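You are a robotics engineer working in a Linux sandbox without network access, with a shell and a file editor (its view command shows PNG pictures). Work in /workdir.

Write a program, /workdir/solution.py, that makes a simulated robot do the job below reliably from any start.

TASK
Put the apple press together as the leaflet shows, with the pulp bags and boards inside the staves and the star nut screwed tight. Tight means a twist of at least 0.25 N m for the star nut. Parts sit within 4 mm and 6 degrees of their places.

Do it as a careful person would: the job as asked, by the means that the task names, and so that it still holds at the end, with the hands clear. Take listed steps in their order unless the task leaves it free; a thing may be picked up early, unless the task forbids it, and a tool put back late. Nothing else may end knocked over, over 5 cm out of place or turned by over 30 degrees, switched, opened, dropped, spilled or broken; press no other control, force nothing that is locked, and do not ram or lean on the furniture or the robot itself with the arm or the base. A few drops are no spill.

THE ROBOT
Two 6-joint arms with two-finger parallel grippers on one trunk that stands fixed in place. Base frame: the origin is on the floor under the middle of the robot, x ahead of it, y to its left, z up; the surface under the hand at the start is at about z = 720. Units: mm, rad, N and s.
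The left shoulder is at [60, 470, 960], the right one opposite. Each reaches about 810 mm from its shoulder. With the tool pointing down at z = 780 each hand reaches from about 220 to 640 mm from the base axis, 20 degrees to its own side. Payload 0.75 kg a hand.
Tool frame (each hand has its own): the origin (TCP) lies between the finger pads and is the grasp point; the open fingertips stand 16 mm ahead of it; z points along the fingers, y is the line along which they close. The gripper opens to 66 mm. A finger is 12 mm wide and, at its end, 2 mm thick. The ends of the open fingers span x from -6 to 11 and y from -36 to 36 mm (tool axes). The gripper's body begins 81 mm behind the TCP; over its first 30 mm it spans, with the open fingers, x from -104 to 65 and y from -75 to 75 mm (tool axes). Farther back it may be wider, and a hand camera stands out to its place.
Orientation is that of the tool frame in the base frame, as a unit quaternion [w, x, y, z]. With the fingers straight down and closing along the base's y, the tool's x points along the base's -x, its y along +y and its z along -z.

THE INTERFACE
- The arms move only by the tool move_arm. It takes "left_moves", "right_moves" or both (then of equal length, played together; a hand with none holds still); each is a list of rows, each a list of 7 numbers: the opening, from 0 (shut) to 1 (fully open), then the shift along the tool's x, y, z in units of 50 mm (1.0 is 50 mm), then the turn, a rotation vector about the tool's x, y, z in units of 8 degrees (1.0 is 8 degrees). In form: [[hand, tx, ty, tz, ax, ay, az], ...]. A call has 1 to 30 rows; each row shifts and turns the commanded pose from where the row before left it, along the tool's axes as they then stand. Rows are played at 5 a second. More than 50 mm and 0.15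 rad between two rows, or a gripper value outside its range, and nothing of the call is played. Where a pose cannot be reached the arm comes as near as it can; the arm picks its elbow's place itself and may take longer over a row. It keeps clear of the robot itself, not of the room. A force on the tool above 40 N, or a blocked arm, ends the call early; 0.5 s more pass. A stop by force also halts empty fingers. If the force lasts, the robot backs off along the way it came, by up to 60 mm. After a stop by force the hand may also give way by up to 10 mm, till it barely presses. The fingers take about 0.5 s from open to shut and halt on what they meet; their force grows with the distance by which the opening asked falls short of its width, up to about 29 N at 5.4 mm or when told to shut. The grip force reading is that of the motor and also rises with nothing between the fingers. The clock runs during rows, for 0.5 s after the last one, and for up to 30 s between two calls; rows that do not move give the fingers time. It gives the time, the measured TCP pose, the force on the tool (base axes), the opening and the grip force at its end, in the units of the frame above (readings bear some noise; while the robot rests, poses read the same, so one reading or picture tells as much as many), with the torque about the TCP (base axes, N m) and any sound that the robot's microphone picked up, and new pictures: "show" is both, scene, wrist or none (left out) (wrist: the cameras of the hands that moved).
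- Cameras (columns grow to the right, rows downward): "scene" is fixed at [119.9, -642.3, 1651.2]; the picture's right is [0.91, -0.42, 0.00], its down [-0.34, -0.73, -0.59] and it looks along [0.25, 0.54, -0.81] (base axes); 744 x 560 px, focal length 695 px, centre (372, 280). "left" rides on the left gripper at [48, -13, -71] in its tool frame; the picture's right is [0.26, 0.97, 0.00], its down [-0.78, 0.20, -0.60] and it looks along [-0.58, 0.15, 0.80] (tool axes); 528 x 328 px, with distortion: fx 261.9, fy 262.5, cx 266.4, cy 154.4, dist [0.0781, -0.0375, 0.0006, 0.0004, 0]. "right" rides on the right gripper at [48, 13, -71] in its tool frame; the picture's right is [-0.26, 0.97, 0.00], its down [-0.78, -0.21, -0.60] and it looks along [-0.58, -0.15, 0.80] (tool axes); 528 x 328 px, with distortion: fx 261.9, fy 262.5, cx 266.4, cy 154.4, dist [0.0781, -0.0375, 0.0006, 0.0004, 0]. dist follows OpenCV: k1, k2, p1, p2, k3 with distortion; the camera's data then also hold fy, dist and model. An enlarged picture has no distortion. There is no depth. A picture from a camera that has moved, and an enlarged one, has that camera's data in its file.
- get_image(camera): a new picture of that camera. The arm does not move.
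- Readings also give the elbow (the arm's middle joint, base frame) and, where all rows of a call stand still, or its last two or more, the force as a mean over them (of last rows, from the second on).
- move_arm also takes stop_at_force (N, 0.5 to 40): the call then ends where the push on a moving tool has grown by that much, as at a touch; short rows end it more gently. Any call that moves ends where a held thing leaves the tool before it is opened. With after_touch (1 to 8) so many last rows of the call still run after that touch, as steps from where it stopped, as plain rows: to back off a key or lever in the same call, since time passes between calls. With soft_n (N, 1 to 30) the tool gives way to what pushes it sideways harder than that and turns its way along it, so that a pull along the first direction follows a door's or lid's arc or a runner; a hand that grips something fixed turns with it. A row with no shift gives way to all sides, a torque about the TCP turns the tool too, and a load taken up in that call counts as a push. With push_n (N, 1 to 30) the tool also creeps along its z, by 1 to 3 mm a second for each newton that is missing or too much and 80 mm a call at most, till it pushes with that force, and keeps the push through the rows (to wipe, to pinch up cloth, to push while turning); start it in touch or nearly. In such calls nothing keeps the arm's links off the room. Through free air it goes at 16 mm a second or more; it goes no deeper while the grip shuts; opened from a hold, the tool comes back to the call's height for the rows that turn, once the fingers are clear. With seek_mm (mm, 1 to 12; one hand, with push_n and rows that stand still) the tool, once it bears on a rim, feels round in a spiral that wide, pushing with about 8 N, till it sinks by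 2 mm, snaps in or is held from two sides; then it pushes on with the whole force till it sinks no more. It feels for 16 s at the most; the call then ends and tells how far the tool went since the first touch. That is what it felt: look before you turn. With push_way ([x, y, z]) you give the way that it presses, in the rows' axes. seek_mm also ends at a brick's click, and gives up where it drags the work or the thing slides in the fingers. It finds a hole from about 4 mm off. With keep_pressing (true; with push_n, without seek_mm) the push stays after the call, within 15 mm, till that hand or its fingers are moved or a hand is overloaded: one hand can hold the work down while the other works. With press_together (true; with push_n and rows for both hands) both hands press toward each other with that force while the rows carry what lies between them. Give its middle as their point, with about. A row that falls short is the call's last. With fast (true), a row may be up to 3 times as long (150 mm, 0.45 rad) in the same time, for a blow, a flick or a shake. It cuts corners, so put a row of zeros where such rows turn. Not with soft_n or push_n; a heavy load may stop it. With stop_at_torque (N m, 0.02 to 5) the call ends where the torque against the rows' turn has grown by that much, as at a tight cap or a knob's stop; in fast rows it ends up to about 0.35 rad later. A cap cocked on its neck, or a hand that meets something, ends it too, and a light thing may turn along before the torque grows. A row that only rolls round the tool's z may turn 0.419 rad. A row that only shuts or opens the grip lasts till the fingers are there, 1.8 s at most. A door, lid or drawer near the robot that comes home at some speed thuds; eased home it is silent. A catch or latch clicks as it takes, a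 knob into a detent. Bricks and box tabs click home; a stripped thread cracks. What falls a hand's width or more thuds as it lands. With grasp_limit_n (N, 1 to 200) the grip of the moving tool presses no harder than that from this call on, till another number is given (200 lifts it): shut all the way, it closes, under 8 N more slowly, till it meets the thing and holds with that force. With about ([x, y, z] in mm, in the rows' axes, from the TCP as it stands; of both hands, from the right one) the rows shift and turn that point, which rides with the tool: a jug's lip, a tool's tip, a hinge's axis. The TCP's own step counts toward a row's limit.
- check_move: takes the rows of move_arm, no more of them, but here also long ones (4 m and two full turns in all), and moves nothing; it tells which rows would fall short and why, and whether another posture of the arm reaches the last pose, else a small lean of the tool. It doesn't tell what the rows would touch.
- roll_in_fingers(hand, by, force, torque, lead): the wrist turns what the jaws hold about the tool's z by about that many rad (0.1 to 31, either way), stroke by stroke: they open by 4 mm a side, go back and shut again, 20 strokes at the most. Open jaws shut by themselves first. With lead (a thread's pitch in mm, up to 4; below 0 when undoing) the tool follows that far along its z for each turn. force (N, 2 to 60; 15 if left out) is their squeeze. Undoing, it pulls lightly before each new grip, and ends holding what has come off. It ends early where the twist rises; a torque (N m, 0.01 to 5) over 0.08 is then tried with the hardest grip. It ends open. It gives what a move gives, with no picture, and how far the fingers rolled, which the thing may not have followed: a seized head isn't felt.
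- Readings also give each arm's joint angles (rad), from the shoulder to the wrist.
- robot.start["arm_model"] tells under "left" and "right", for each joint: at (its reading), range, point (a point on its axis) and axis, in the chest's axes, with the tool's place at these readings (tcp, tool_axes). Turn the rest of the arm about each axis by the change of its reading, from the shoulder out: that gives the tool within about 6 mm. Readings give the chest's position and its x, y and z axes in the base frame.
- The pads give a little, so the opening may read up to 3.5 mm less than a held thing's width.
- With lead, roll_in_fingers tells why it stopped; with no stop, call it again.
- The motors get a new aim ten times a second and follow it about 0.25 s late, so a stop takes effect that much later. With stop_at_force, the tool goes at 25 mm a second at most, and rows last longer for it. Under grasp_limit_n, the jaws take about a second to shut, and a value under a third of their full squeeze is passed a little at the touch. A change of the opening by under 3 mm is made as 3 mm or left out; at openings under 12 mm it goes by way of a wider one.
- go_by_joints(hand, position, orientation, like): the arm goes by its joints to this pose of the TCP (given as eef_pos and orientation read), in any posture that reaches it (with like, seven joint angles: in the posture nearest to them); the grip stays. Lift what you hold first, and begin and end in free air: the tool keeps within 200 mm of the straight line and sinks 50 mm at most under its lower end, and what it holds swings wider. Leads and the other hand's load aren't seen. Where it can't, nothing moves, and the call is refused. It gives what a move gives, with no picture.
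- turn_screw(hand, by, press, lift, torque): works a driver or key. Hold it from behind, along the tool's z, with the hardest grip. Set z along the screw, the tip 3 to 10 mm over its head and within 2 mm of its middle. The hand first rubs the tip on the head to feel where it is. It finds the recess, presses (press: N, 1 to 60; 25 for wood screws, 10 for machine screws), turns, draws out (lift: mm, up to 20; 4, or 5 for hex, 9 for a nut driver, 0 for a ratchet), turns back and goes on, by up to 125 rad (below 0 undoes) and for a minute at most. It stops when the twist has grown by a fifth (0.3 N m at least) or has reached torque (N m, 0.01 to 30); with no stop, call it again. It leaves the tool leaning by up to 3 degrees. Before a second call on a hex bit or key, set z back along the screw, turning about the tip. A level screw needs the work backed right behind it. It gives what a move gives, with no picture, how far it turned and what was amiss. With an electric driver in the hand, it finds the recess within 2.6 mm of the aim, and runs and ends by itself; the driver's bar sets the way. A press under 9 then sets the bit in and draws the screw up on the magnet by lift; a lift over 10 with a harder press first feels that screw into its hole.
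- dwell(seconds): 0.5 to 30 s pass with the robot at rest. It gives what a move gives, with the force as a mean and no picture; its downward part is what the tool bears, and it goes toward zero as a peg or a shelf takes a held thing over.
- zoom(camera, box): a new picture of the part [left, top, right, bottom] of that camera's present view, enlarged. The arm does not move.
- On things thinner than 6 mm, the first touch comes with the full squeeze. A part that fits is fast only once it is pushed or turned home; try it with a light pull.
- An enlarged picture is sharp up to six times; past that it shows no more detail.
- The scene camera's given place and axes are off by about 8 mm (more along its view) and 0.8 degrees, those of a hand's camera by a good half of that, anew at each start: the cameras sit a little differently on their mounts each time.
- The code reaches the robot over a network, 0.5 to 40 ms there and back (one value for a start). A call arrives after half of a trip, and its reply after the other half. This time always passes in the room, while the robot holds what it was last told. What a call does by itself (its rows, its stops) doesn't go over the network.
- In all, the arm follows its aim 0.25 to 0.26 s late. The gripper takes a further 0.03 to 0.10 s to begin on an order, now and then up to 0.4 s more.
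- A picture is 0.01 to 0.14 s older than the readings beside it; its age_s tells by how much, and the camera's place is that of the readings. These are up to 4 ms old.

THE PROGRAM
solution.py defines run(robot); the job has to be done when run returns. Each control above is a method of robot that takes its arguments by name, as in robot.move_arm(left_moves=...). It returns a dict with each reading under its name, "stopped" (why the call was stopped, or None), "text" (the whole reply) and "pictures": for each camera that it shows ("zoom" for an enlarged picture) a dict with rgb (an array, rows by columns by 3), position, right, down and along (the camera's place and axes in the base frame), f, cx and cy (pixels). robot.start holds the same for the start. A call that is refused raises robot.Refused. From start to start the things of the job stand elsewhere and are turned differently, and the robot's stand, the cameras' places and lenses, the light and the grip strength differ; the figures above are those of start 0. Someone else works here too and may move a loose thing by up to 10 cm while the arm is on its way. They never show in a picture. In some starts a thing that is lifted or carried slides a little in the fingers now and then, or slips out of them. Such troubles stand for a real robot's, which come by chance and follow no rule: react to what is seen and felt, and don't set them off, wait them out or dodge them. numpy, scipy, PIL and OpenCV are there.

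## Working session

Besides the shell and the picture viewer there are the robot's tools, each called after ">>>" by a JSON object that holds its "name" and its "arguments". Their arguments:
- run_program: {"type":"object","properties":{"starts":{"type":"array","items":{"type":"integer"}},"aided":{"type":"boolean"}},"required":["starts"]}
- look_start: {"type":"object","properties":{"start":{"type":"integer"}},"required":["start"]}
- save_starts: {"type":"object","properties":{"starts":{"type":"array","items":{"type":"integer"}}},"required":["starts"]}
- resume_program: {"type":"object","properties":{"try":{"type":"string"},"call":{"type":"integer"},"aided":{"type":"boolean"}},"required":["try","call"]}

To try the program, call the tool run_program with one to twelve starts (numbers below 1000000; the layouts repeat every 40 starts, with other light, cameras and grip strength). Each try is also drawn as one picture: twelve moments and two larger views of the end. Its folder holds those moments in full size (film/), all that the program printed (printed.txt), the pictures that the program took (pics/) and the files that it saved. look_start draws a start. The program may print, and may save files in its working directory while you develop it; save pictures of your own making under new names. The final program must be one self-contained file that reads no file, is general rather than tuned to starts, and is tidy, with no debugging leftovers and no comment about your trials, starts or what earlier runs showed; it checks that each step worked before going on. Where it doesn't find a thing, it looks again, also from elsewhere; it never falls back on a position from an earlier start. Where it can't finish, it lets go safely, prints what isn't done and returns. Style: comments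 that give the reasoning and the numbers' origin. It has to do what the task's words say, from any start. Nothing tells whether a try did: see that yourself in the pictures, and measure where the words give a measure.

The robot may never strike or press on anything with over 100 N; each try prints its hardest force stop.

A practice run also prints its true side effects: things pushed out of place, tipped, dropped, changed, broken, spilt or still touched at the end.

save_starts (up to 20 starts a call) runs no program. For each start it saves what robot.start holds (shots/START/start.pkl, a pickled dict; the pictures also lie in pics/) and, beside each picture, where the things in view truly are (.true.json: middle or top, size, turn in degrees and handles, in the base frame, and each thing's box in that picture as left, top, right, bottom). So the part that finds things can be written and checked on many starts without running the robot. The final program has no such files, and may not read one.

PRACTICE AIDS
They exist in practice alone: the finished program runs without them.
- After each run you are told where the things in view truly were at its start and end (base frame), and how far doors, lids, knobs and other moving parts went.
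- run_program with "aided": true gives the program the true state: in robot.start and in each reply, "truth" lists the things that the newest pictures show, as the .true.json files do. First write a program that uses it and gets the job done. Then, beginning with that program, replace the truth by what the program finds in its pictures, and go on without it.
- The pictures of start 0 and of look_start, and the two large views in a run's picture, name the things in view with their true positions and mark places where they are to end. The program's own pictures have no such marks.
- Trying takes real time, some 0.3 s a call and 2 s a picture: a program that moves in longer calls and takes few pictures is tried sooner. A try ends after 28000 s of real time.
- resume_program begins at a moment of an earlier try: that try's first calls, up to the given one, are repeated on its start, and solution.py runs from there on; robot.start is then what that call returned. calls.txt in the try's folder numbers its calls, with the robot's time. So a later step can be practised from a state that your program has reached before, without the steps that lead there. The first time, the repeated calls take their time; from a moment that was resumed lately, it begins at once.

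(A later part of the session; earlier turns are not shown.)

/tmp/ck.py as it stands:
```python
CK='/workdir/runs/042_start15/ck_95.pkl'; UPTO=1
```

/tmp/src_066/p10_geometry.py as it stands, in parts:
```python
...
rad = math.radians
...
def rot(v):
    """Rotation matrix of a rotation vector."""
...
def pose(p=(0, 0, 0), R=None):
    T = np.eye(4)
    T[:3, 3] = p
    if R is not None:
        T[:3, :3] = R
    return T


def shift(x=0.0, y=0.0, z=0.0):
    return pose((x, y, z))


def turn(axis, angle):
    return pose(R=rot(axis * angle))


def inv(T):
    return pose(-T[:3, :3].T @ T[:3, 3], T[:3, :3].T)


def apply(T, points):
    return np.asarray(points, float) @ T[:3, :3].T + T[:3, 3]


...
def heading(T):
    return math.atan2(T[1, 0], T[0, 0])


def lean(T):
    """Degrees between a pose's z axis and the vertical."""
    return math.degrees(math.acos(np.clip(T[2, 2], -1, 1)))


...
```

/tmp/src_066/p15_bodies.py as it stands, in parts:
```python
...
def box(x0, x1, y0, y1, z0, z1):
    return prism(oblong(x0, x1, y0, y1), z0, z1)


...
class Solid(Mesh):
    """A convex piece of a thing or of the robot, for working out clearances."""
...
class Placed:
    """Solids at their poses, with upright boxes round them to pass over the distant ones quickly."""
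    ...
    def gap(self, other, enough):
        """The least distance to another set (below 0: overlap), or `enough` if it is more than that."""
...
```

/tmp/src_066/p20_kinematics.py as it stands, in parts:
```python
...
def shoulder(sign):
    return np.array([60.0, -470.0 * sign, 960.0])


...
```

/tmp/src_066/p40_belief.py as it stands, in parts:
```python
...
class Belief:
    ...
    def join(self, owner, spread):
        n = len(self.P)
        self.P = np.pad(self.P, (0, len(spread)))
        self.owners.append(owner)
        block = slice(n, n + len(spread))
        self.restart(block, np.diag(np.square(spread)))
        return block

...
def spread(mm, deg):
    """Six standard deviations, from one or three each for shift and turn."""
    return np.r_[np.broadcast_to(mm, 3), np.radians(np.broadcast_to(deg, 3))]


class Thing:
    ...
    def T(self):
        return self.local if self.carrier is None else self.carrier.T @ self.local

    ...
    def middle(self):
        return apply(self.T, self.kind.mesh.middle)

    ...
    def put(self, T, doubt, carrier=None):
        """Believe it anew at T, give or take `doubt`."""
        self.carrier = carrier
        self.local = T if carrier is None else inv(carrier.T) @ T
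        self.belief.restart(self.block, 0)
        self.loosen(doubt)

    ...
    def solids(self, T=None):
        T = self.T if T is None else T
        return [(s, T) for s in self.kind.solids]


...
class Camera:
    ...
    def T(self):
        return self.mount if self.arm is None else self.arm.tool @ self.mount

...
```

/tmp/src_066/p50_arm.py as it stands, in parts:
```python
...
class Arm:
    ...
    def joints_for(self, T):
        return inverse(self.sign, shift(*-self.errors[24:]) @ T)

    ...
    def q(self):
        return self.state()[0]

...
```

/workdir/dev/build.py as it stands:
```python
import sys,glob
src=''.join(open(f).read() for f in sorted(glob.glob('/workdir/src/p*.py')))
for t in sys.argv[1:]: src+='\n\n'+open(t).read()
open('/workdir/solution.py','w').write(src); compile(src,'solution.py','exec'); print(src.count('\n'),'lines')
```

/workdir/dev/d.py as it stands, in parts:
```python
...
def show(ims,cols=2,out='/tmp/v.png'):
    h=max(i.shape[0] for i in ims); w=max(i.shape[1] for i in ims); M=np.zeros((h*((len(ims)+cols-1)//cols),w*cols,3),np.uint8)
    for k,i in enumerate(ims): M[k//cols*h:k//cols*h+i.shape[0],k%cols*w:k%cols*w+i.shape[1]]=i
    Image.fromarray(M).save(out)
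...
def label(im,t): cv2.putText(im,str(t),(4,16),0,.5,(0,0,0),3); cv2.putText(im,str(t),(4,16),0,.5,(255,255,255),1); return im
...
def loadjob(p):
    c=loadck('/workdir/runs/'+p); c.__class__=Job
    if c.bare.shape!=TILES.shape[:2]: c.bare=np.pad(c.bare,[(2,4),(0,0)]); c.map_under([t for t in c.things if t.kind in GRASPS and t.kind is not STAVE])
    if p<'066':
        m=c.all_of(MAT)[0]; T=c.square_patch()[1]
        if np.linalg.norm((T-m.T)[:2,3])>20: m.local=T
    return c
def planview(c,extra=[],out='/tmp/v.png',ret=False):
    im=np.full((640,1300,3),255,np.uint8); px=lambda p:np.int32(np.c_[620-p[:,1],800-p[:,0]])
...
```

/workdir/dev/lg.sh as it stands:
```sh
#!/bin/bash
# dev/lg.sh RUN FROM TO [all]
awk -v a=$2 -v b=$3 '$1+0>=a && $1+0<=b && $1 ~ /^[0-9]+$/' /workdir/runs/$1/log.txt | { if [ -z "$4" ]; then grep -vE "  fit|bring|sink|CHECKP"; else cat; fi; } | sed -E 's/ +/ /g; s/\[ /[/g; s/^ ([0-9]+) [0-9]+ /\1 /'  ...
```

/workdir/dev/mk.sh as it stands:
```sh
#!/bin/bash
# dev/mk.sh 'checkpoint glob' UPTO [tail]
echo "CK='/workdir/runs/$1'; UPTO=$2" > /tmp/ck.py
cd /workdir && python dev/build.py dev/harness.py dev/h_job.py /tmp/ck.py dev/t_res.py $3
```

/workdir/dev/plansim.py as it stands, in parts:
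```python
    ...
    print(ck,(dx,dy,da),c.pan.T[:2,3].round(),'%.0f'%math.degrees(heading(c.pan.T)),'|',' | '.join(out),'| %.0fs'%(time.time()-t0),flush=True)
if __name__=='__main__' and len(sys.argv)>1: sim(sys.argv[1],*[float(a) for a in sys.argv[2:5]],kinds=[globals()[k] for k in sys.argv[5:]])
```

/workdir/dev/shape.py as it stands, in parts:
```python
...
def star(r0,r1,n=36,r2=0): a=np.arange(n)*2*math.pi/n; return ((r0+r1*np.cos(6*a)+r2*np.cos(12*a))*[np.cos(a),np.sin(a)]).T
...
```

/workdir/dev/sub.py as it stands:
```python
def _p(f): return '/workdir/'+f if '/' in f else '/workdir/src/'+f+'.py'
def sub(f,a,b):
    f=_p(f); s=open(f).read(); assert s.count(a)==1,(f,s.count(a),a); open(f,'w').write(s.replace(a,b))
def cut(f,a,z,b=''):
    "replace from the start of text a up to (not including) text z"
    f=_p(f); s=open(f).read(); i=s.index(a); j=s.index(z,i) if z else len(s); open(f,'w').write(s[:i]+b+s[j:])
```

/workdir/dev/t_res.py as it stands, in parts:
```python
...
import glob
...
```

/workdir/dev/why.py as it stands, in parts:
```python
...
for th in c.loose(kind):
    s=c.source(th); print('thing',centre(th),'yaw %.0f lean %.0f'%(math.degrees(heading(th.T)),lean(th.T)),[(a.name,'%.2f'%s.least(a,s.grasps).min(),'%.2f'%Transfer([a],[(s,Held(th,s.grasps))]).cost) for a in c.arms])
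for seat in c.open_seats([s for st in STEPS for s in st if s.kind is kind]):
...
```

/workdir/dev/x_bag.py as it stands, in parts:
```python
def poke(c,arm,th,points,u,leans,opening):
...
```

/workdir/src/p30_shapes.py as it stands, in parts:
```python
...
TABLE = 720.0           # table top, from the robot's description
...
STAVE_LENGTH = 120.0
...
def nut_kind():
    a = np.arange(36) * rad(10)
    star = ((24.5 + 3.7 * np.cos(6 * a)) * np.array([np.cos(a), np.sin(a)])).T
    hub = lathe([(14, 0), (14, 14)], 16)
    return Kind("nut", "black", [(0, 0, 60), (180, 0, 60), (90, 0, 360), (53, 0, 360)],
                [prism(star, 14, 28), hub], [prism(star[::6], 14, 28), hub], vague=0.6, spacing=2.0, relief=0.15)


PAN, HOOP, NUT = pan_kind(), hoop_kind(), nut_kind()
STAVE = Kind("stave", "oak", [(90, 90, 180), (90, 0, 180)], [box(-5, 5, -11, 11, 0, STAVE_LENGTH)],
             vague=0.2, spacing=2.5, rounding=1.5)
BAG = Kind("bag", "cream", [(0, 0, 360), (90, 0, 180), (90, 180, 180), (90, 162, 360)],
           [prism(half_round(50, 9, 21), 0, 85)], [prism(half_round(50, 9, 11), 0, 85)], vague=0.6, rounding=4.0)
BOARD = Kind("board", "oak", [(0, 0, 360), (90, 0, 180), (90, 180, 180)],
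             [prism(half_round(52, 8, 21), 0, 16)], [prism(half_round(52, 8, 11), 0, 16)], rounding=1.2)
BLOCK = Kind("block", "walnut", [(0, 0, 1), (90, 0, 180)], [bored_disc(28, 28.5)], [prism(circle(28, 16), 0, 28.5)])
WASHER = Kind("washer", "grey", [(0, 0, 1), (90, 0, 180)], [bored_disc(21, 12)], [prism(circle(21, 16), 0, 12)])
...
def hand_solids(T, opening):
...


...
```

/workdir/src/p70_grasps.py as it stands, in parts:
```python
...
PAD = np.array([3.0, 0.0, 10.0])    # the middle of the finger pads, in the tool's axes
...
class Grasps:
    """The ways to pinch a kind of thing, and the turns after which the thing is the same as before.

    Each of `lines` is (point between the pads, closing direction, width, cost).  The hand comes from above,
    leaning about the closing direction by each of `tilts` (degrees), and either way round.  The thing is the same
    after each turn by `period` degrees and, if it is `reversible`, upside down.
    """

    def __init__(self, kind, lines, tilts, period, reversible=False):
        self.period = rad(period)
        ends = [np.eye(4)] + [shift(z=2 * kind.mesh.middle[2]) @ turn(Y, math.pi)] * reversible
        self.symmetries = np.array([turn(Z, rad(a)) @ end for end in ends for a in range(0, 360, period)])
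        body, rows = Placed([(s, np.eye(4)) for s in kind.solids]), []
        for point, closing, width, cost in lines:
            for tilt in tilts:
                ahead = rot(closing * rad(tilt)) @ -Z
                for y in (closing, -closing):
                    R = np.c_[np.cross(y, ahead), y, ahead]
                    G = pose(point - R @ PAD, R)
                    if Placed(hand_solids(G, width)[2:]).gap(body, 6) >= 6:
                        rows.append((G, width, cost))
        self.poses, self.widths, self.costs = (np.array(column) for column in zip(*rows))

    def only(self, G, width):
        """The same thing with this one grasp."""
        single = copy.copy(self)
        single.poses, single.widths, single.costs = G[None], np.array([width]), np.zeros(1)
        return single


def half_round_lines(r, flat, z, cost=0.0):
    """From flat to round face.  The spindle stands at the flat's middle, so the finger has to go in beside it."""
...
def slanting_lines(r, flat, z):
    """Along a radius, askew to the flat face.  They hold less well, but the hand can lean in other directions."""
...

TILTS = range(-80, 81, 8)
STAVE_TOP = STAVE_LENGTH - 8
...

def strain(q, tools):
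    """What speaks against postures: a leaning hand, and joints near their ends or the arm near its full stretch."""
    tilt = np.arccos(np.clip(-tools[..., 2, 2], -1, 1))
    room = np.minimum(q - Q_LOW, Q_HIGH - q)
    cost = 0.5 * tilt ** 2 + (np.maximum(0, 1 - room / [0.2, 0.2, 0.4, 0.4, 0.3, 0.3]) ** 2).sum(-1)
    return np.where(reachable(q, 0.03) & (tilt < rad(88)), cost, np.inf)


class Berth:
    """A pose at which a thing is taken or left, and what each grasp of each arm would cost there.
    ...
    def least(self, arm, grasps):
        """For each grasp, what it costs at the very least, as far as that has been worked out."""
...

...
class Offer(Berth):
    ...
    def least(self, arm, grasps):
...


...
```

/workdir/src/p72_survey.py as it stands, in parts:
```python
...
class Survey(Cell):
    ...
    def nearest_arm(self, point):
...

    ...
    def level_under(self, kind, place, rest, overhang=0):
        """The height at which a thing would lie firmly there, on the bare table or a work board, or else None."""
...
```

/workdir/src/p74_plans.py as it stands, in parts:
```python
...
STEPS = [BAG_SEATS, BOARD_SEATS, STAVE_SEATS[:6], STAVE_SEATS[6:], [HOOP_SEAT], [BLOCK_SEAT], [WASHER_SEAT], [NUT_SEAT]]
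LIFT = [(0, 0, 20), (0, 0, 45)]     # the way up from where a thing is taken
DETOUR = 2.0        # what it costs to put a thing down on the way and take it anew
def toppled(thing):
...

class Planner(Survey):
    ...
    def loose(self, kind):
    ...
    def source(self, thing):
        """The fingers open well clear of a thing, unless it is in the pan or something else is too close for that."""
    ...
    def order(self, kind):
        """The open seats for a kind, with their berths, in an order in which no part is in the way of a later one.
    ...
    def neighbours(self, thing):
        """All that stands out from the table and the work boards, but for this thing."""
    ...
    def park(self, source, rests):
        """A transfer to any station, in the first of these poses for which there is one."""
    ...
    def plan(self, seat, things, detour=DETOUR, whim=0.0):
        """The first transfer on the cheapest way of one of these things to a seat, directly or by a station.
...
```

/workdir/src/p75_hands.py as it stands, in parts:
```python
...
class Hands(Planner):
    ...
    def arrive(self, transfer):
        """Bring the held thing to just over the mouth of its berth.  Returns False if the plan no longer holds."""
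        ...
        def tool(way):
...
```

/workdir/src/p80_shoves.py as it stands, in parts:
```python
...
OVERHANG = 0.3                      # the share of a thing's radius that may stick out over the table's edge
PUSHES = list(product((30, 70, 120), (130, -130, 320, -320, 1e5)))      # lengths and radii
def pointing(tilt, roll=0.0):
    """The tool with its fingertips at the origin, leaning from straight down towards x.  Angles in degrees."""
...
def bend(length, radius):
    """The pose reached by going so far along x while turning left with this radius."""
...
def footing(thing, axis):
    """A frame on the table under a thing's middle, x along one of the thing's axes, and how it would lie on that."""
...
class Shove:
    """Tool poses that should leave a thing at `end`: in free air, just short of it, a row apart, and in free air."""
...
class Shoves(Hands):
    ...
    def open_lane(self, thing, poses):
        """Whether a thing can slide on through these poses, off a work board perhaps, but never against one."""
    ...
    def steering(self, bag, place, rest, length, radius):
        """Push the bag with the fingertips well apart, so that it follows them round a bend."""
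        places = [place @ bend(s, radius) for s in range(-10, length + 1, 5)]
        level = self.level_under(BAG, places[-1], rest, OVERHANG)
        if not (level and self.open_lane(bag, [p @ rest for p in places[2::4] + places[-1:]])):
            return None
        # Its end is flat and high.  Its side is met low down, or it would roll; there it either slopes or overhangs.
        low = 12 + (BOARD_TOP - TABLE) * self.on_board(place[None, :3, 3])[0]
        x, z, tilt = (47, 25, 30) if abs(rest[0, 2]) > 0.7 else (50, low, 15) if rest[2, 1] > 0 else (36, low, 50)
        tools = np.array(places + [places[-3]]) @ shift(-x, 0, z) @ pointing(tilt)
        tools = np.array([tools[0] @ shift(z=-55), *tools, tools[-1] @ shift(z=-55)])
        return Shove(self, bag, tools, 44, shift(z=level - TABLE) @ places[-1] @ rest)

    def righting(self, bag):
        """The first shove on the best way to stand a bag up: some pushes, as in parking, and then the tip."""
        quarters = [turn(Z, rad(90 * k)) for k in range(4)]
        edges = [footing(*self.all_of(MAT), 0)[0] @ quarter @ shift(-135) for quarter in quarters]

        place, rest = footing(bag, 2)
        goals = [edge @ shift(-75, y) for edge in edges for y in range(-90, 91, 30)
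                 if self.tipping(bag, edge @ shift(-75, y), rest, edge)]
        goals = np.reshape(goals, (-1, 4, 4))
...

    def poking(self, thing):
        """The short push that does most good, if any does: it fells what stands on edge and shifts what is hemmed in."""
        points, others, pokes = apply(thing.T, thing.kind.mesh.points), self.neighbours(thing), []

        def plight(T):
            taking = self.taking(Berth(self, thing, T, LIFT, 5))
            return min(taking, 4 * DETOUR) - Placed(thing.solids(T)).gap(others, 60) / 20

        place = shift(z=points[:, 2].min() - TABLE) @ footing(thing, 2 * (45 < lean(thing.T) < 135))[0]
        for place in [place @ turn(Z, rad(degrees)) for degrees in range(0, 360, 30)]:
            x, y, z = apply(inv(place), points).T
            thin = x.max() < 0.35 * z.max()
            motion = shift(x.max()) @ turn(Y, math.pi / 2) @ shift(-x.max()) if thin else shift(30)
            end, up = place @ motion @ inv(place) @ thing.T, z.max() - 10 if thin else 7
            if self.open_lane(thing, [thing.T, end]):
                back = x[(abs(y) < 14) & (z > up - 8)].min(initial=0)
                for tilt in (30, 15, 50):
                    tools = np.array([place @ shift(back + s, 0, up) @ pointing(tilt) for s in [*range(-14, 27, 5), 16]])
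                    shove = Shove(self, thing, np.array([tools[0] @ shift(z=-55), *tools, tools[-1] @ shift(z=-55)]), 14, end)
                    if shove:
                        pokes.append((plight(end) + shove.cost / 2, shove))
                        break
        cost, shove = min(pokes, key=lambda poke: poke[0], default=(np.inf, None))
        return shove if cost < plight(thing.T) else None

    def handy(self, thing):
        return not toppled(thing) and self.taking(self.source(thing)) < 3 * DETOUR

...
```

```bash
cd /workdir; cat > /tmp/a.py <<'E'
exec(open('/workdir/dev/d.py').read())
c=loadjob('066_start3/ck_206.pkl'); bag,=c.loose(BAG); bag.local=shift(299.6,37.8,720)@turn(Z,rad(2))@BAG.rests[2][0]
c.things=[t for t in c.things if t.kind not in (BOARD,BLOCK,WASHER,NUT)]
place,rest=footing(bag,2)
for k in range(4):
    Q=turn(Z,rad(90*k)); p,r=place@Q,inv(Q)@rest; print('heading',round(math.degrees(heading(p))))
    for L,R in PUSHES:
        places=[p@bend(s,R) for s in range(-10,L+1,5)]
        lv=c.level_under(BAG,places[-1],r,OVERHANG); ol=c.open_lane(bag,[q@r for q in places[2::4]+places[-1:]])
        s=c.steering(bag,p,r,L,R)
        print('  ',L,R,lv,ol,bool(s),end=';')
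    print()
E
python /tmp/a.py; dev/lg.sh 066_start3 303 308 all
```

```text
heading -88
   30 130 720.0 True False;   30 -130 720.0 True False;   30 320 720.0 True False;   30 -320 720.0 True False;   30 100000.0 720.0 True False;   70 130 720.0 True False;   70 -130 None False False;   70 320 720.0 True False;   70 -320 720.0 True False;   70 100000.0 720.0 True False;   120 130 None False False;   120 -130 None False False;   120 320 None False False;   120 -320 None False False;   120 100000.0 None True False;
heading 2
   30 130 720.0 False False;   30 -130 720.0 False False;   30 320 720.0 False False;   30 -320 720.0 False False;   30 100000.0 720.0 False False;   70 130 None False False;   70 -130 None False False;   70 320 None False False;   70 -320 None False False;   70 100000.0 None False False;   120 130 None False False;   120 -130 None False False;   120 320 None False False;   120 -320 None False False;   120 100000.0 None False False;
heading 92
   30 130 720.0 True True;   30 -130 720.0 True True;   30 320 None True False;   30 -320 720.0 True True;   30 100000.0 720.0 True True;   70 130 None False False;   70 -130 None False False;   70 320 None False False;   70 -320 None False False;   70 100000.0 None False False;   120 130 None False False;   120 -130 None False False;   120 320 None False False;   120 -320 None False False;   120 100000.0 None False False;
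heading -178
   30 130 None False False;   30 -130 None False False;   30 320 None False False;   30 -320 None False False;   30 100000.0 None False False;   70 130 None False False;   70 -130 None False False;   70 320 None False False;   70 -320 None False False;   70 100000.0 None False False;   120 130 None False False;   120 -130 None False False;   120 320 None False False;   120 -320 None False False;   120 100000.0 None False False;
303 fit 153 pan r like 0.51 score 0.81 col 0.84 n 456 surp 0.9 moved [-0.01 -0. 0. ] [0. 0. -0.01]
303 cover 9
303 candidates bag 0.70 (300,39) l89 | 0.42 (300,36) l90 | 0.32 (304,42) l91 | 0.20 (238,29) l89 | 0.16 (331,44) l90
305 fit 154 bag l like 0.62 score 0.74 col 0.82 n 168 surp 0.9 moved [1.67 -0.54 -1.61] [-0.56 1.14 -0.85]
307 fit 155 bag l like 0.48 score 0.67 col 0.70 n 125 surp 1.2 moved [-4.26 -2.12 -1.71] [1.47 -0.37 0.09]
307 fit 156 bag ll like 0.56 score 0.69 col 0.78 n 297 surp 2.4 moved [0.17 -0.92 -0.84] [0.01 1.52 -0.53]
307 fit 157 bag ll like 0.57 score 0.70 col 0.79 n 296 surp 3.1 moved [0.18 0.47 0.13] [-0.41 0.21 0.07]
307 confirm ['bag'] false: []
307 FOUND bag [299.65 37.83 740.44] lean 90.25
307 Traceback (most recent call last):
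```

```bash
cd /workdir; python - <<'E'
exec(open('/workdir/dev/sub.py').read())
cut('p80_shoves','        x, z, tilt = (47, 25, 30) if','    def righting','''        stances = ([(47, 25, 30), (47, 28, 14), (48, 30, 4)] if abs(rest[0, 2]) > 0.7 else
                   [(50, low, 15), (50, low, 30)] if rest[2, 1] > 0 else [(36, low, 50)])
        for x, z, tilt in stances:
            tools = np.array(places + [places[-3]]) @ shift(-x, 0, z) @ pointing(tilt)
            tools = np.array([tools[0] @ shift(z=-55), *tools, tools[-1] @ shift(z=-55)])
            shove = Shove(self, bag, tools, 44, shift(z=level - TABLE) @ places[-1] @ rest)
            if shove:
                return shove
        return None

''')
E
cat > /tmp/a.py <<'E'
exec(open('/workdir/dev/d.py').read())
c=loadjob('066_start3/ck_206.pkl'); bag,=c.loose(BAG); bag.local=shift(299.6,37.8,720)@turn(Z,rad(2))@BAG.rests[2][0]
ex=[]
for k in range(8):
    t0=time.time()
    for rem in (c.coaxing,c.hindrance,c.poking):
        f=rem(bag); print(rem.__name__,bool(f),'%.0fs'%(time.time()-t0))
        if f: break
    if not f: break
    if isinstance(f,Thing):
        t=c.park(c.source(f),[f.kind.rests[0][0]]); f.local=t.goal; print(' park',f.kind.name,f.middle)
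    else:
        ex.append((bag.solids(),(255,0,0))); bag.local=f.end; print(' shove',f.arm.name,f.cost,bag.middle,lean(bag.T))
    if not toppled(bag): break
planview(c,ex)
E
python /tmp/a.py
```

```text
coaxing False 6s
hindrance False 11s
poking True 11s
 shove right 0.13707783890401867 [283.7   63.24 740.5 ] 90.0
coaxing True 0s
 shove left 0.0024369393582937193 [304.41  -2.74 740.5 ] 90.0
coaxing True 0s
 shove left 0.029852507139097553 [325.12 -68.73 740.5 ] 90.0
coaxing True 0s
 shove left 6.2269934170403545 [ 325.32 -140.22  771.5 ] 179.99999914622634
```

```bash
cd /workdir; cat > dev/dropsim.py <<'E'
# planner only: python dev/dropsim.py KIND N seed -> can a part dropped anywhere be brought to its seat?
exec(open('/workdir/dev/d.py').read())
CKS=dict(zip((0,1,3,5,6,7,12,14,15,18),(101,98,158,90,100,101,94,98,96,95)))
def setup(n,kind,rng,which=None):
    c=loadjob(f'066_start{n}/ck_{CKS[n]}.pkl')
    for k in dict.fromkeys(st[0].kind for st in STEPS):
        c.later=c.order(k) if k is kind else {s:0 for st in STEPS for s in st if s.kind is k}
        seats=list(c.later); m=rng.integers(len(seats)) if k is kind else len(seats)
        for s in seats[:m]: th=c.loose(k)[rng.integers(len(c.loose(k)))]; th.put(c.pan.T@s.local,spread(1,1),c.pan); th.seat=s
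        if k is kind: seat=seats[m]; c.later={}; break
    th=c.loose(kind)[0]; c.things=[t for t in c.things if t.kind is not kind or t.seat or t is th or kind is STAVE]
    for _ in range(2000):
        rest=kind.rests[rng.choice(which) if which else rng.integers(len(kind.rests))][0]
        p=(th.middle+(c.pan.middle-th.middle)*rng.uniform()**2)[:2]+rng.normal(size=2)*40
        place=shift(*p)@turn(Z,rng.uniform(0,7)); lv=c.level_under(kind,place,rest,.3)
        if lv and Placed(th.solids(shift(z=lv)@place@rest)).gap(c.neighbours(th),1)>=0: break
    th.local=shift(z=lv)@place@rest
    return c,th,seat
def solve(c,th,seat):
    out=''; stops=0
    for k in range(14):
        f=None
        if not th.holder and not c.handy(th):
            for rem in (c.coaxing,c.hindrance,c.poking):
                f=rem(th)
                if f: break
        try:
            if isinstance(f,Thing): f.local=c.park(c.source(f),[f.kind.rests[0][0]]).goal; out+='A'; continue
            if f: th.local=f.end; out+='s' if rem==c.coaxing else 'p'; continue
            t=c.plan(seat,[th],DETOUR*3**min(stops,3))
        except Stuck: return out+'X'
        for a in c.arms: a.load=None
        th.put(t.goal,spread(1,1)); stops+=1
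        if t.target.seat: return out+'!'
        out+='t'
        if not t.target.way:
            a=t.arm; q=a.joints_for(t.goal@t.grasp); a.arrive(q-a.bend(q)); a.arrive(q-a.bend(a.reading)); a.width=t.width-1; a.load=th; th.put(a.tool@inv(t.grasp),spread(1,1),a); out+='h'
    return out+'X'
if __name__=='__main__':
    kind=globals()[sys.argv[1]]; N=int(sys.argv[2]); seed=int(sys.argv[3]); which=[int(a) for a in sys.argv[4:]]; res=[]; ims=[]
    for i in range(N):
        n=list(CKS)[i%10]; c,th,seat=setup(n,kind,np.random.default_rng(seed*1000+i),which); T0=th.T; t0=time.time(); r=solve(c,th,seat); res.append(r)
        if r[-1]=='X':
            print(i,'layout',n,r,apply(T0,kind.mesh.middle).round(),'lean %.0f'%lean(T0),'%.0fs'%(time.time()-t0),flush=True)
            ims.append(label(cv2.resize(planview(c,[(th.solids(T0),(255,0,0)),(th.solids(),(0,160,0))],ret=True)[:,150:1200],None,fx=.45,fy=.45,interpolation=cv2.INTER_AREA),i))
    print(kind.name,sum(r[-1]=='!' for r in res),'of',N,' '.join(res))
    if ims: show(ims[:9],3,f'/tmp/drop_{sys.argv[1]}.png')
E
(timeout 560 python dev/dropsim.py BAG 30 1 1 2 > /tmp/d1.txt 2>&1 &  timeout 560 python dev/dropsim.py BOARD 40 1 > /tmp/d2.txt 2>&1; wait); cat /tmp/d1.txt /tmp/d2.txt
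```

```text
8 layout 15 X [250. -91. 740.] lean 90 18s
13 layout 5 pX [ 242. -424.  750.] lean 90 11s
15 layout 7 pX [341. -11. 740.] lean 90 10s
18 layout 15 X [ 254. -113.  740.] lean 90 8s
22 layout 3 pppX [ 336. -177.  750.] lean 90 130s
23 layout 5 X [ 274. -272.  750.] lean 90 15s
10 layout 0 X [ 627. -375.  742.] lean 90 16s
21 layout 1 X [ 675. -196.  742.] lean 90 11s
22 layout 3 X [ 639. -278.  742.] lean 90 10s
24 layout 6 X [656. -43. 742.] lean 90 10s
31 layout 1 X [ 624. -112.  742.] lean 90 15s
board 35 of 40 ! s! st! ! Ast! s! ! st! s! s! X t! ! ! Asstst! s! s! s! st! t! s! X X s! X st! s! s! t! t! s! X s! s! t! s! ! t! s! st!
```

View /tmp/drop_BOARD.png

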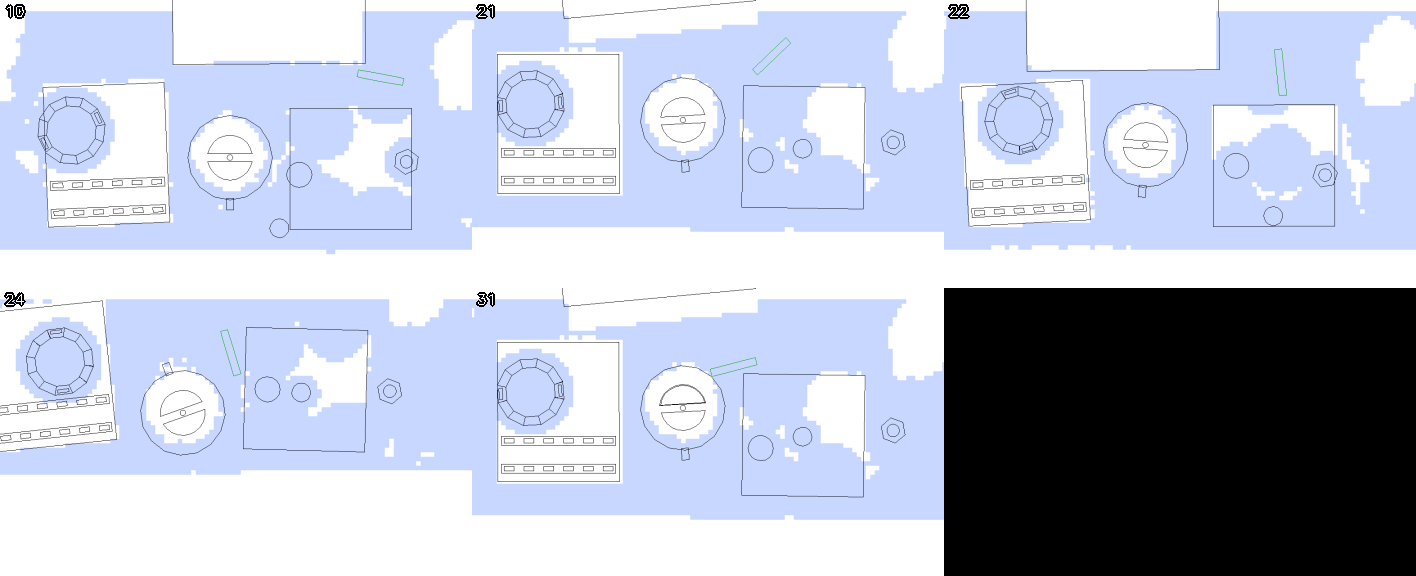

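```bash
cd /workdir; python - <<'E'
exec(open('/workdir/dev/sub.py').read())
cut('p80_shoves','    def poking(self, thing):','    def handy(self','''    def jab(self, thing, place, end):
        """A push along x from a frame within a thing, with the hand leaning that way or else as its reach demands."""
        away, body = thing.middle - shoulder(self.nearest_arm(thing.middle).sign), Placed(thing.solids())
        for aim, tilt in product((heading(place), math.atan2(away[1], away[0])), (30, 15, 50)):
            line = np.array([pose(apply(place, X * s)) @ turn(Z, aim) @ pointing(tilt) for s in range(-120, 40, 4)])
            k = next(k for k, T in enumerate(line) if Placed(hand_solids(T, 14)).gap(body, 1) < 1)
            tools = [line[k - 3] @ shift(z=-55), *line[k - 3:k + 8], line[k + 5], line[k + 5] @ shift(z=-55)]
            shove = 3 <= k < len(line) - 8 and Shove(self, thing, np.array(tools), 14, end)
            if shove:
                return shove
        return None

    def poking(self, thing):
        """The short push that does most good, if any does: it fells what stands on edge and shifts what is hemmed in."""
        points, others, pokes = apply(thing.T, thing.kind.mesh.points), self.neighbours(thing), []

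        def plight(T):
            taking = self.taking(Berth(self, thing, T, LIFT, 5))
            return min(taking, 4 * DETOUR) - Placed(thing.solids(T)).gap(others, 60) / 20

        foot = shift(z=points[:, 2].min() - TABLE) @ footing(thing, 2 * (45 < lean(thing.T) < 135))[0]
        for place in [foot @ turn(Z, rad(degrees)) for degrees in range(0, 360, 30)]:
            front, _, top = apply(inv(place), points).max(0)
            thin = front < 0.35 * top
            end = place @ (shift(front) @ turn(Y, math.pi / 2) @ shift(-front) if thin else shift(28)) @ inv(place) @ thing.T
            shove = self.open_lane(thing, [thing.T, end]) and self.jab(thing, place @ shift(z=top - 11 if thin else 7), end)
            if shove:
                pokes.append((plight(end) + shove.cost / 2 - 3 * thin, shove))
        cost, shove = min(pokes, key=lambda poke: poke[0], default=(np.inf, None))
        return shove if cost < plight(thing.T) else None

''')
sub('p80_shoves',"k = next(k for k, T in enumerate(line) if Placed(hand_solids(T, 14)).gap(body, 1) < 1)\n            tools = [line[k - 3] @ shift(z=-55), *line[k - 3:k + 8], line[k + 5], line[k + 5] @ shift(z=-55)]\n            shove = 3 <= k < len(line) - 8 and Shove(self, thing, np.array(tools), 14, end)",
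"k = next((k for k, T in enumerate(line[:-8]) if Placed(hand_solids(T, 14)).gap(body, 1) < 1), 0)\n            tools = [line[k - 3] @ shift(z=-55), *line[k - 3:k + 8], line[k + 5], line[k + 5] @ shift(z=-55)]\n            shove = k >= 3 and Shove(self, thing, np.array(tools), 14, end)")
E
cat > /tmp/b.py <<'E'
__name__='x'; exec(open('/workdir/dev/dropsim.py').read())
ims=[]
for i in (8,13,15,18,22,23):
    n=list(CKS)[i%10]; c,th,seat=setup(n,BAG,np.random.default_rng(1000+i),[1,2])
    ax=shift(*th.middle)@pose(R=th.T[:3,:3])
    ims.append(label(cv2.resize(planview(c,[(th.solids(),(255,0,0)),([(Solid(box(-1,1,-1,1,-42,42)),ax)],(255,0,0))],ret=True)[:,450:1200],None,fx=.6,fy=.6,interpolation=cv2.INTER_AREA),'%d %s'%(i,'flat down' if th.T[2,1]>0 else 'round down')))
show(ims,3)
E
python /tmp/b.py & timeout 500 python dev/dropsim.py BOARD 40 1; wait
```

```text
24 layout 6 X [656. -43. 742.] lean 90 9s
board 39 of 40 ! s! st! ! Ast! s! ! st! s! st! s! t! ! ! st! s! s! s! st! t! s! sst! st! s! X st! s! s! t! t! s! ssssst! s! s! t! s! ! t! s! s!
```

View /tmp/v.png

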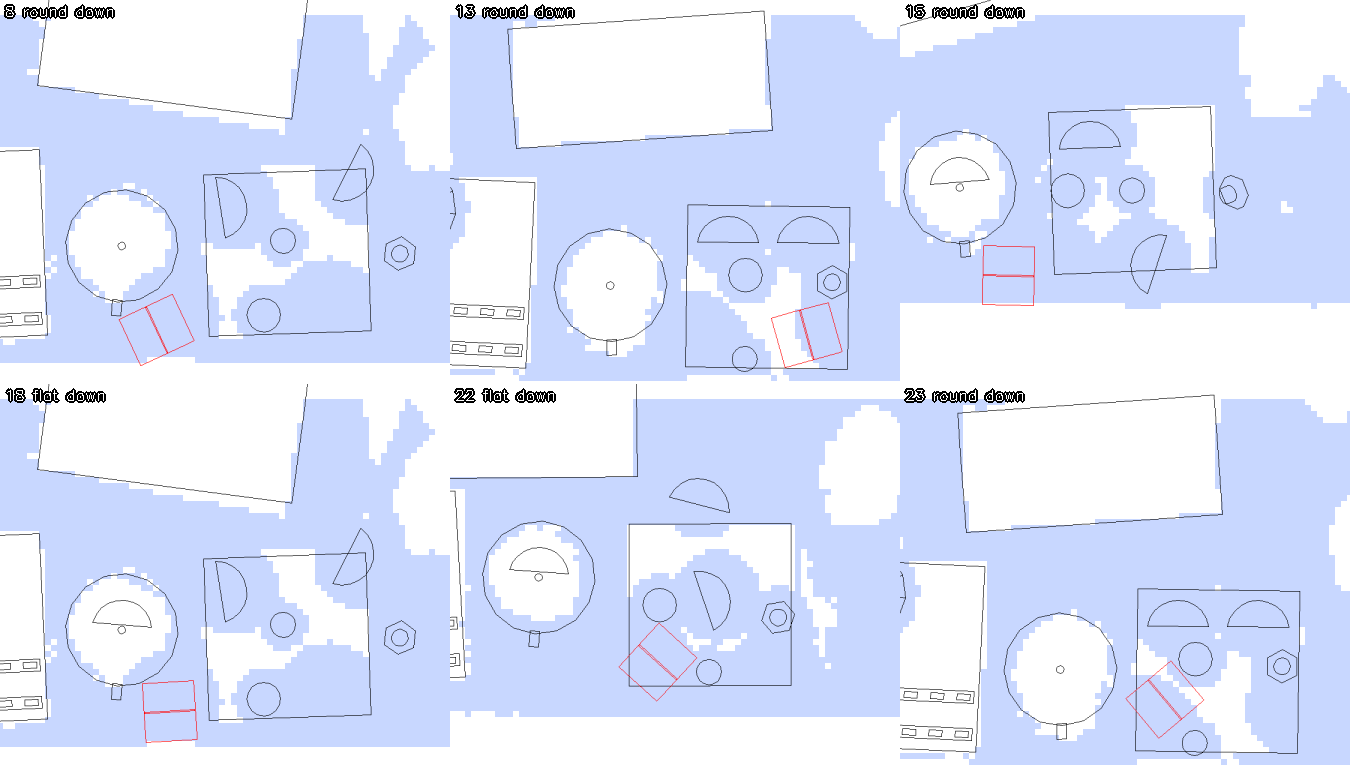

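```bash
cd /workdir; (for k in BLOCK WASHER HOOP; do timeout 280 python dev/dropsim.py $k 20 1; done > /tmp/d1.txt 2>&1 &  for k in STAVE NUT; do timeout 280 python dev/dropsim.py $k 20 1; done > /tmp/d2.txt 2>&1; wait); cat /tmp/d1.txt /tmp/d2.txt
```

```text
block 20 of 20 ! ! ! ! ! ! ! ! ! ! ! ! ! ! ! ! ! ! ! !
washer 20 of 20 ! ! ! ! ! ! ! ! ! ! ! ! ! ! ! ! ! ! ! !
hoop 20 of 20 ! ! ! ! ! ! t! ! ! ! ! ! ! ! ! ! t! ! ! t!
1 layout 1 X [378. 323. 740.] lean 90 3s
3 layout 5 X [246.   1. 731.] lean 90 3s
8 layout 15 X [285.  72. 731.] lean 90 4s
13 layout 5 X [225.   4. 725.] lean 90 4s
18 layout 15 X [253.  57. 725.] lean 90 4s
stave 15 of 20 th! X ! X pth! t! ! t! X ! t! ! th! X t! t! th! t! X !
0 layout 0 X [ 458. -485.  734.] lean 180 7s
3 layout 5 X [ 350. -323.  743.] lean 180 7s
6 layout 12 X [ 461. -469.  743.] lean 180 8s
7 layout 14 X [ 410. -245.  743.] lean 180 8s
8 layout 15 X [ 388. -557.  734.] lean 180 8s
```

```bash
cd /workdir; python - <<'E'
exec(open('/workdir/dev/sub.py').read())
sub('p30_shapes','[(0, 0, 60), (180, 0, 60), (90, 0, 360), (53, 0, 360)]','[(0, 0, 60), (53, 0, 360), (90, 0, 360), (180, 0, 60)]')
E
cat > /tmp/b.py <<'E'
__name__='x'; exec(open('/workdir/dev/dropsim.py').read())
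for i in (1,3,8,13,18):
    n=list(CKS)[i%10]; c,th,seat=setup(n,STAVE,np.random.default_rng(1000+i))
    s=c.source(th); print(i,th.middle,th.T[:3,2],'taking',c.taking(s),[s.least(a,s.grasps).min() for a in c.arms],[Berth(c,th,th.T,LIFT,8.5).least(a,s.grasps).min() for a in c.arms])
    try: t=c.plan(seat,[th]); print(t.cost)
    except Stuck as e: print(e)
E
python /tmp/b.py & timeout 500 python dev/dropsim.py NUT 12 1; wait
```

```text
1 layout 1 pX [ 479. -379.  743.] lean 180 26s
nut 11 of 12 ! pX ! ! ! ! ! ! ! ! ! !
1 [377.7  322.92 740.  ] [ 0.03 -1.    0.  ] taking inf [np.float64(inf), np.float64(inf)] [np.float64(0.015230870989335467), np.float64(inf)]
no way was found to move a stave
3 [246.02   1.03 731.  ] [-1.   -0.07  0.  ] taking inf [np.float64(inf), np.float64(inf)] [np.float64(0.015230870989335467), np.float64(0.015230870989335467)]
no way was found to move a stave
8 [285.5   71.92 731.  ] [-1.    0.06  0.  ] taking inf [np.float64(inf), np.float64(inf)] [np.float64(0.015230870989335467), np.float64(0.1404214665554847)]
no way was found to move a stave
13 [225.31   4.48 725.  ] [1.   0.08 0.  ] taking inf [np.float64(inf), np.float64(inf)] [np.float64(0.015230870989335467), np.float64(0.015230870989335467)]
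no way was found to move a stave
18 [252.56  56.78 725.  ] [-0.95  0.3   0.  ] taking inf [np.float64(inf), np.float64(inf)] [np.float64(0.015230870989335467), np.float64(0.14456920365715883)]
no way was found to move a stave
```

View /tmp/drop_STAVE.png

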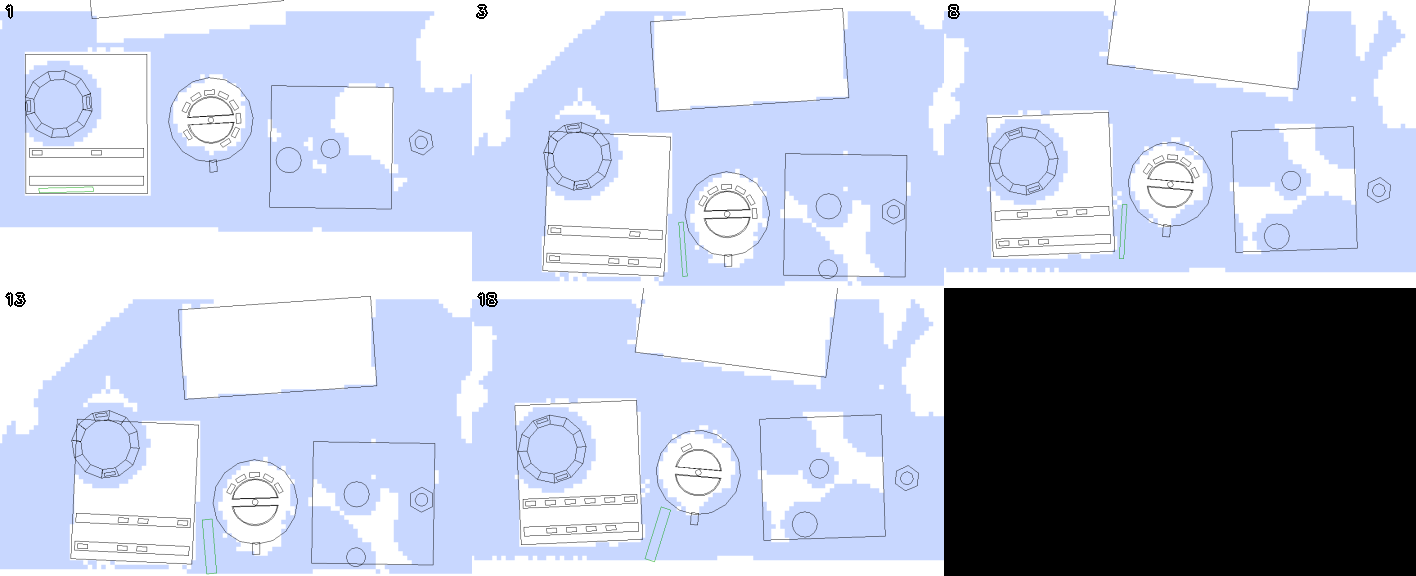

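```bash
cd /workdir; python - <<'E'
exec(open('/workdir/dev/sub.py').read())
cut('p70_grasps','''    Each of `lines` is (point''','''    def only(self''','''    Each of `holds` is a line (point between the pads, closing direction, width, cost) and a tilt (degrees) by which
    the hand, coming from above and either way round, leans about that line.  The thing is the same after each turn
    by `period` degrees and, if it is `reversible`, upside down.
    """

    def __init__(self, kind, holds, period, reversible=False):
        self.period = rad(period)
        ends = [np.eye(4)] + [shift(z=2 * kind.mesh.middle[2]) @ turn(Y, math.pi)] * reversible
        self.symmetries = np.array([turn(Z, rad(a)) @ end for end in ends for a in range(0, 360, period)])
        body, rows = Placed([(s, np.eye(4)) for s in kind.solids]), []
        for (point, closing, width, cost), tilt in holds:
            ahead = rot(closing * rad(tilt)) @ -Z
            for y in (closing, -closing):
                R = np.c_[np.cross(y, ahead), y, ahead]
                G = pose(point - R @ PAD, R)
                if Placed(hand_solids(G, width)[2:]).gap(body, 6) >= 6:
                    rows.append((G, width, cost))
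        self.poses, self.widths, self.costs = (np.array(column) for column in zip(*rows))

''')
cut('p70_grasps','TILTS = range(-80, 81, 8)','def strain','''def stave_lines(z, cost, *sides):
    """Across a stave's thickness and width.  The lines off its axis keep the fingertips off the table where it lies."""
    return [((x, y, z), closing, width, cost + extra) for closing, width, x, y, extra in sides]


TILTS = range(-80, 81, 8)
STAVE_TOP = STAVE_LENGTH - 8
# The lines off a stave's axis keep the fingertips off the table where it lies; those at its middle get it out of a corner.
STAVE_ENDS = [((0, 0, STAVE_TOP), X, 10, 0), ((0, 0, STAVE_TOP), Y, 22, 0.8),
              ((4, 0, STAVE_TOP), Y, 22, 1.6), ((-4, 0, STAVE_TOP), Y, 22, 1.6)]
STAVE_MIDDLES = [line for side in (1, -1) for line in (((0, 7 * side, 72), X, 10, 3), ((4 * side, 0, 72), Y, 22, 3))]
GRASPS = {
    STAVE: Grasps(STAVE, [*product(STAVE_ENDS, TILTS), *product(STAVE_MIDDLES, (-90, -70, -50, 50, 70, 90))], 180, True),
    BAG: Grasps(BAG, product(half_round_lines(50, 9, 76) + slanting_lines(50, 9, 76), TILTS), 360, True),
    BOARD: Grasps(BOARD, product(half_round_lines(52, 8, 10.5) + half_round_lines(52, 8, 12.5, 0.7)
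                                 + slanting_lines(52, 8, 10.5), TILTS), 360, True),
    BLOCK: Grasps(BLOCK, product([((0, 0, 21), X, 56, 0)], TILTS), 15, True),
    WASHER: Grasps(WASHER, product([((0, 0, 8.5), X, 42, 0)], TILTS), 15),
    # The last line is for a nut that lies on its star.
    NUT: Grasps(NUT, [*product([((0, 0, 22), Y, 49, 0), ((0, 0, 22), X, 56, 0.6)], range(-176, 181, 8)),
                      *product([((0, 0, 17), Y, 49, 1)], range(104, 257, 8))], 60),
    HOOP: Grasps(HOOP, product([((66, 0, 35), X, 7, 0)], TILTS), 180)}


''')
cut('p70_grasps','def stave_lines','TILTS = range')
E
(timeout 500 python dev/dropsim.py STAVE 20 1 > /tmp/d1.txt 2>&1 &  timeout 500 python dev/dropsim.py NUT 12 1 3 > /tmp/d2.txt 2>&1; wait); cat /tmp/d1.txt /tmp/d2.txt
```

```text
13 layout 5 X [225.   4. 725.] lean 90 4s
18 layout 15 X [253.  57. 725.] lean 90 4s
stave 18 of 20 th! t! ! t! th! t! ! t! t! ! t! ! th! X t! t! th! t! X !
nut 12 of 12 t! t! tt! t! t! tt! t! t! t! t! t! t!
```

```bash
cd /workdir; dev/mk.sh '066_start18/ck_480.pkl' 4
```

```text
3186 lines
```

>>> {"name": "resume_program", "arguments": {"try": "066_start18", "call": 480}}

```text
start 18: the program ran to its end; ended at 1142 s after 365 calls; force stops 0; side effects: none; picture: runs/067_start18/film.png
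truly, at the start (base frame, mm): apple press pan middle [535.0, -36.0, 810.0], turned -85.0 degrees; oak stave middle [436.0, 348.0, 789.0], turned -87.0 degrees; oak stave middle [439.0, 304.0, 789.0], turned -87.0 degrees; oak stave middle [441.0, 260.0, 789.0], turned -87.0 degrees; oak stave middle [444.0, 216.0, 789.0], turned -87.0 degrees; oak stave middle [446.0, 172.0, 789.0], turned -87.0 degrees; oak stave middle [449.0, 128.0, 789.0], turned -87.0 degrees; oak stave middle [498.0, 351.0, 789.0], turned -87.0 degrees; oak stave middle [500.0, 307.0, 789.0], turned -87.0 degrees; oak stave middle [503.0, 263.0, 789.0], turned -87.0 degrees; oak stave middle [506.0, 219.0, 789.0], turned -87.0 degrees; oak stave middle [508.0, 176.0, 789.0], turned -87.0 degrees; oak stave middle [511.0, 132.0, 789.0], turned -87.0 degrees; basket hoop middle [617.0, 304.0, 751.0], turned -65.0 degrees; pulp bag middle [423.0, -216.0, 771.0], turned 50.0 degrees; half-round pressing board middle [617.0, -239.0, 737.0], turned -87.0 degrees
truly, at the end (base frame, mm): apple press pan middle [535.0, -36.0, 810.0], turned -85.0 degrees; oak stave middle [596.0, 0.0, 810.0], turned 125.0 degrees; oak stave middle [496.0, -69.0, 810.0], turned 125.0 degrees; oak stave middle [607.0, -30.0, 810.0], turned 95.0 degrees; oak stave middle [551.0, -96.0, 810.0], turned -175.0 degrees; oak stave middle [520.0, -90.0, 810.0], turned -25.0 degrees; oak stave middle [601.0, -61.0, 810.0], turned -117.0 degrees; oak stave middle [485.0, -40.0, 810.0], turned 95.0 degrees; oak stave middle [572.0, 20.0, 810.0], turned 154.0 degrees; oak stave middle [580.0, -85.0, 810.0], turned 34.0 degrees; oak stave middle [512.0, 15.0, 810.0], turned -145.0 degrees; oak stave middle [491.0, -9.0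, 810.0], turned -114.0 degrees; oak stave middle [541.0, 26.0, 810.0], turned 5.0 degrees; basket hoop middle [617.0, 304.0, 751.0], turned -65.0 degrees; pulp bag middle [517.0, -38.0, 792.0], turned 95.0 degrees; half-round pressing board middle [574.0, -33.0, 843.0], turned -86.0 degrees
calls 845 real 1799 cpu 55 seated 16
```

```bash
cd /workdir; dev/lg.sh 067_start18 480 900 | grep -vE "enter|deliver" | head -60; dev/mk.sh '066_start14/ck_200.pkl' 2
```

```text
480 restored /workdir/runs/066_start18/ck_480.pkl
480 order
480 order
480 order stave1 stave0 stave10 stave6 stave7 stave11 stave8 stave9
480 plan stave1 left [504.66 264.32 788.93] -> station [454.01 -195.43 947.9 ] cost 1.86 tilt 56 w 10.00 way MID-AIR
490 take True width 8.80 of 10.00
492 plan stave1 right OFFERED -> stave1 [580.83 -84.48 750.37] cost 0.85 tilt 32 w 10.00 way [12.38 -18.13 55.02]
494 CLOSE to other arm right [40. 22.63]
502 let go of nothing, width 8.80
504 take True width 8.80 of 10.00
504 CLOSE to other arm left [19.64 40. ]
514 arrive True off [-0.51 -0.22 22.78] [-0.05 0.26 0.08] grasp off 2.1 mm 1.0 deg
520 plan stave1 right held -> stave1 [580.82 -84.54 750.38] cost 0.33 tilt 33 w 9.80 way [12.36 -18.14 55.02]
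528 arrive True off [-0.4 -0.79 24.28] [-0.16 -0.06 -0.45] grasp off 0.6 mm 0.8 deg
537 FILLED stave1 misfit 1.0 mm 0.2 deg
537 plan stave0 left [445.29 216.82 788.94] -> station [393.92 -138.58 787.11] cost 1.22 tilt 32 w 10.00 way MID-AIR
545 take True width 8.80 of 10.00
547 plan stave0 right OFFERED -> stave0 [551.01 -95.08 750.36] cost 0.77 tilt 40 w 10.00 way [1.61 -21.94 55. ]
549 CLOSE to other arm right [40. 21.86]
558 let go of nothing, width 8.80
560 take True width 8.80 of 10.00
560 CLOSE to other arm left [22.33 40. ]
576 arrive True off [0.44 0.44 21.64] [0.19 -0.25 0.02] grasp off 2.6 mm 1.2 deg
586 FILLED stave0 misfit 0.5 mm 0.6 deg
586 plan stave10 left [440.23 304.68 788.87] -> stave10 [496.14 -68.79 750.25] cost 0.82 tilt 40 w 10.00 way [-18.24 -12.45 54.97]
594 take True width 8.80 of 10.00
609 arrive True off [0.13 -0.76 23.86] [0.01 -0.03 -0.09] grasp off 0.5 mm 0.6 deg
618 FILLED stave10 misfit 0.4 mm 0.5 deg
618 plan stave6 left [512.25 132.53 789.02] -> stave6 [541.8 26.45 750.41] cost 0.51 tilt 40 w 10.00 way [-1.81 21.93 55. ]
629 take True width 8.80 of 10.00
645 arrive True off [0.72 0.5 21.39] [0.19 -0.16 -0.03] grasp off 1.4 mm 0.9 deg
658 FILLED stave6 misfit 0.8 mm 0.6 deg
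658 plan stave7 left [507.19 220.39 788.96] -> stave7 [511.97 15.79 750.33] cost 2.78 tilt 40 w 22.00 way [-12.57 18.12 54.98]
670 take True width 20.90 of 22.00
682 arrive True off [-0.04 0.35 24.04] [0.02 -0.1 0.3 ] grasp off 1.1 mm 1.4 deg
692 FILLED stave7 misfit 0.7 mm 0.7 deg
692 plan stave11 left [447.82 172.9 788.97] -> station [403.93 -147.97 863.3 ] cost 1.70 tilt 56 w 10.00 way MID-AIR
704 take True width 8.80 of 10.00
706 plan stave11 right OFFERED -> stave11 [520.43 -89.56 750.34] cost 1.17 tilt 24 w 10.00 way [-9.57 -19.87 54.98]
708 CLOSE to other arm right [40. 23.96]
717 let go of nothing, width 8.80
719 take True width 8.80 of 10.00
719 CLOSE to other arm left [21.44 40. ]
733 arrive True off [0.83 0.5 24.2 ] [-0.04 -0.28 -0.13] grasp off 1.2 mm 1.4 deg
738 plan stave11 right held -> stave11 [520.35 -89.47 750.34] cost 0.84 tilt 23 w 9.80 way [-9.57 -19.87 54.98]
744 arrive False off [-20.76 15.66 55.34] [7.47 0.27 -0.27] grasp off 1.4 mm 7.4 deg
744 plan stave11 right held -> stave11 [520.35 -89.56 750.33] cost 1.71 tilt 30 w 9.80 way [-9.58 -19.87 54.98]
757 arrive True off [-0.12 -0.6 21.5 ] [0.02 -0.15 -0.15] grasp off 0.7 mm 1.0 deg
761 plan stave11 right held -> stave11 [520.37 -89.53 750.32] cost 3.12 tilt 31 w 9.80 way [-9.59 -19.87 54.98]
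771 arrive True off [-0.21 0.06 24.45] [0.04 -0.02 -0.19] grasp off 0.5 mm 1.6 deg
780 FILLED stave11 misfit 0.6 mm 1.0 deg
780 plan stave8 left [509.72 176.46 788.99] -> stave8 [491.59 -8.19 750.29] cost 2.33 tilt 48 w 22.00 way [-19.97 9.47 54.96]
791 take True width 20.90 of 22.00
802 arrive True off [0.63 0.01 23.99] [0.21 -0.22 -0.02] grasp off 1.0 mm 0.3 deg
812 FILLED stave8 misfit 0.7 mm 1.2 deg
812 plan stave9 left [499.6 352.17 788.86] -> stave9 [485.78 -39.27 750.29] cost 1.12 tilt 32 w 10.00 way [-22.05 -1.73 54.95]
822 take True width 8.80 of 10.00
835 arrive True off [0.35 -0.11 23.17] [-0.03 -0.18 -0.1 ] grasp off 1.5 mm 0.3 deg
845 FILLED stave9 misfit 0.6 mm 0.6 deg
3186 lines
```

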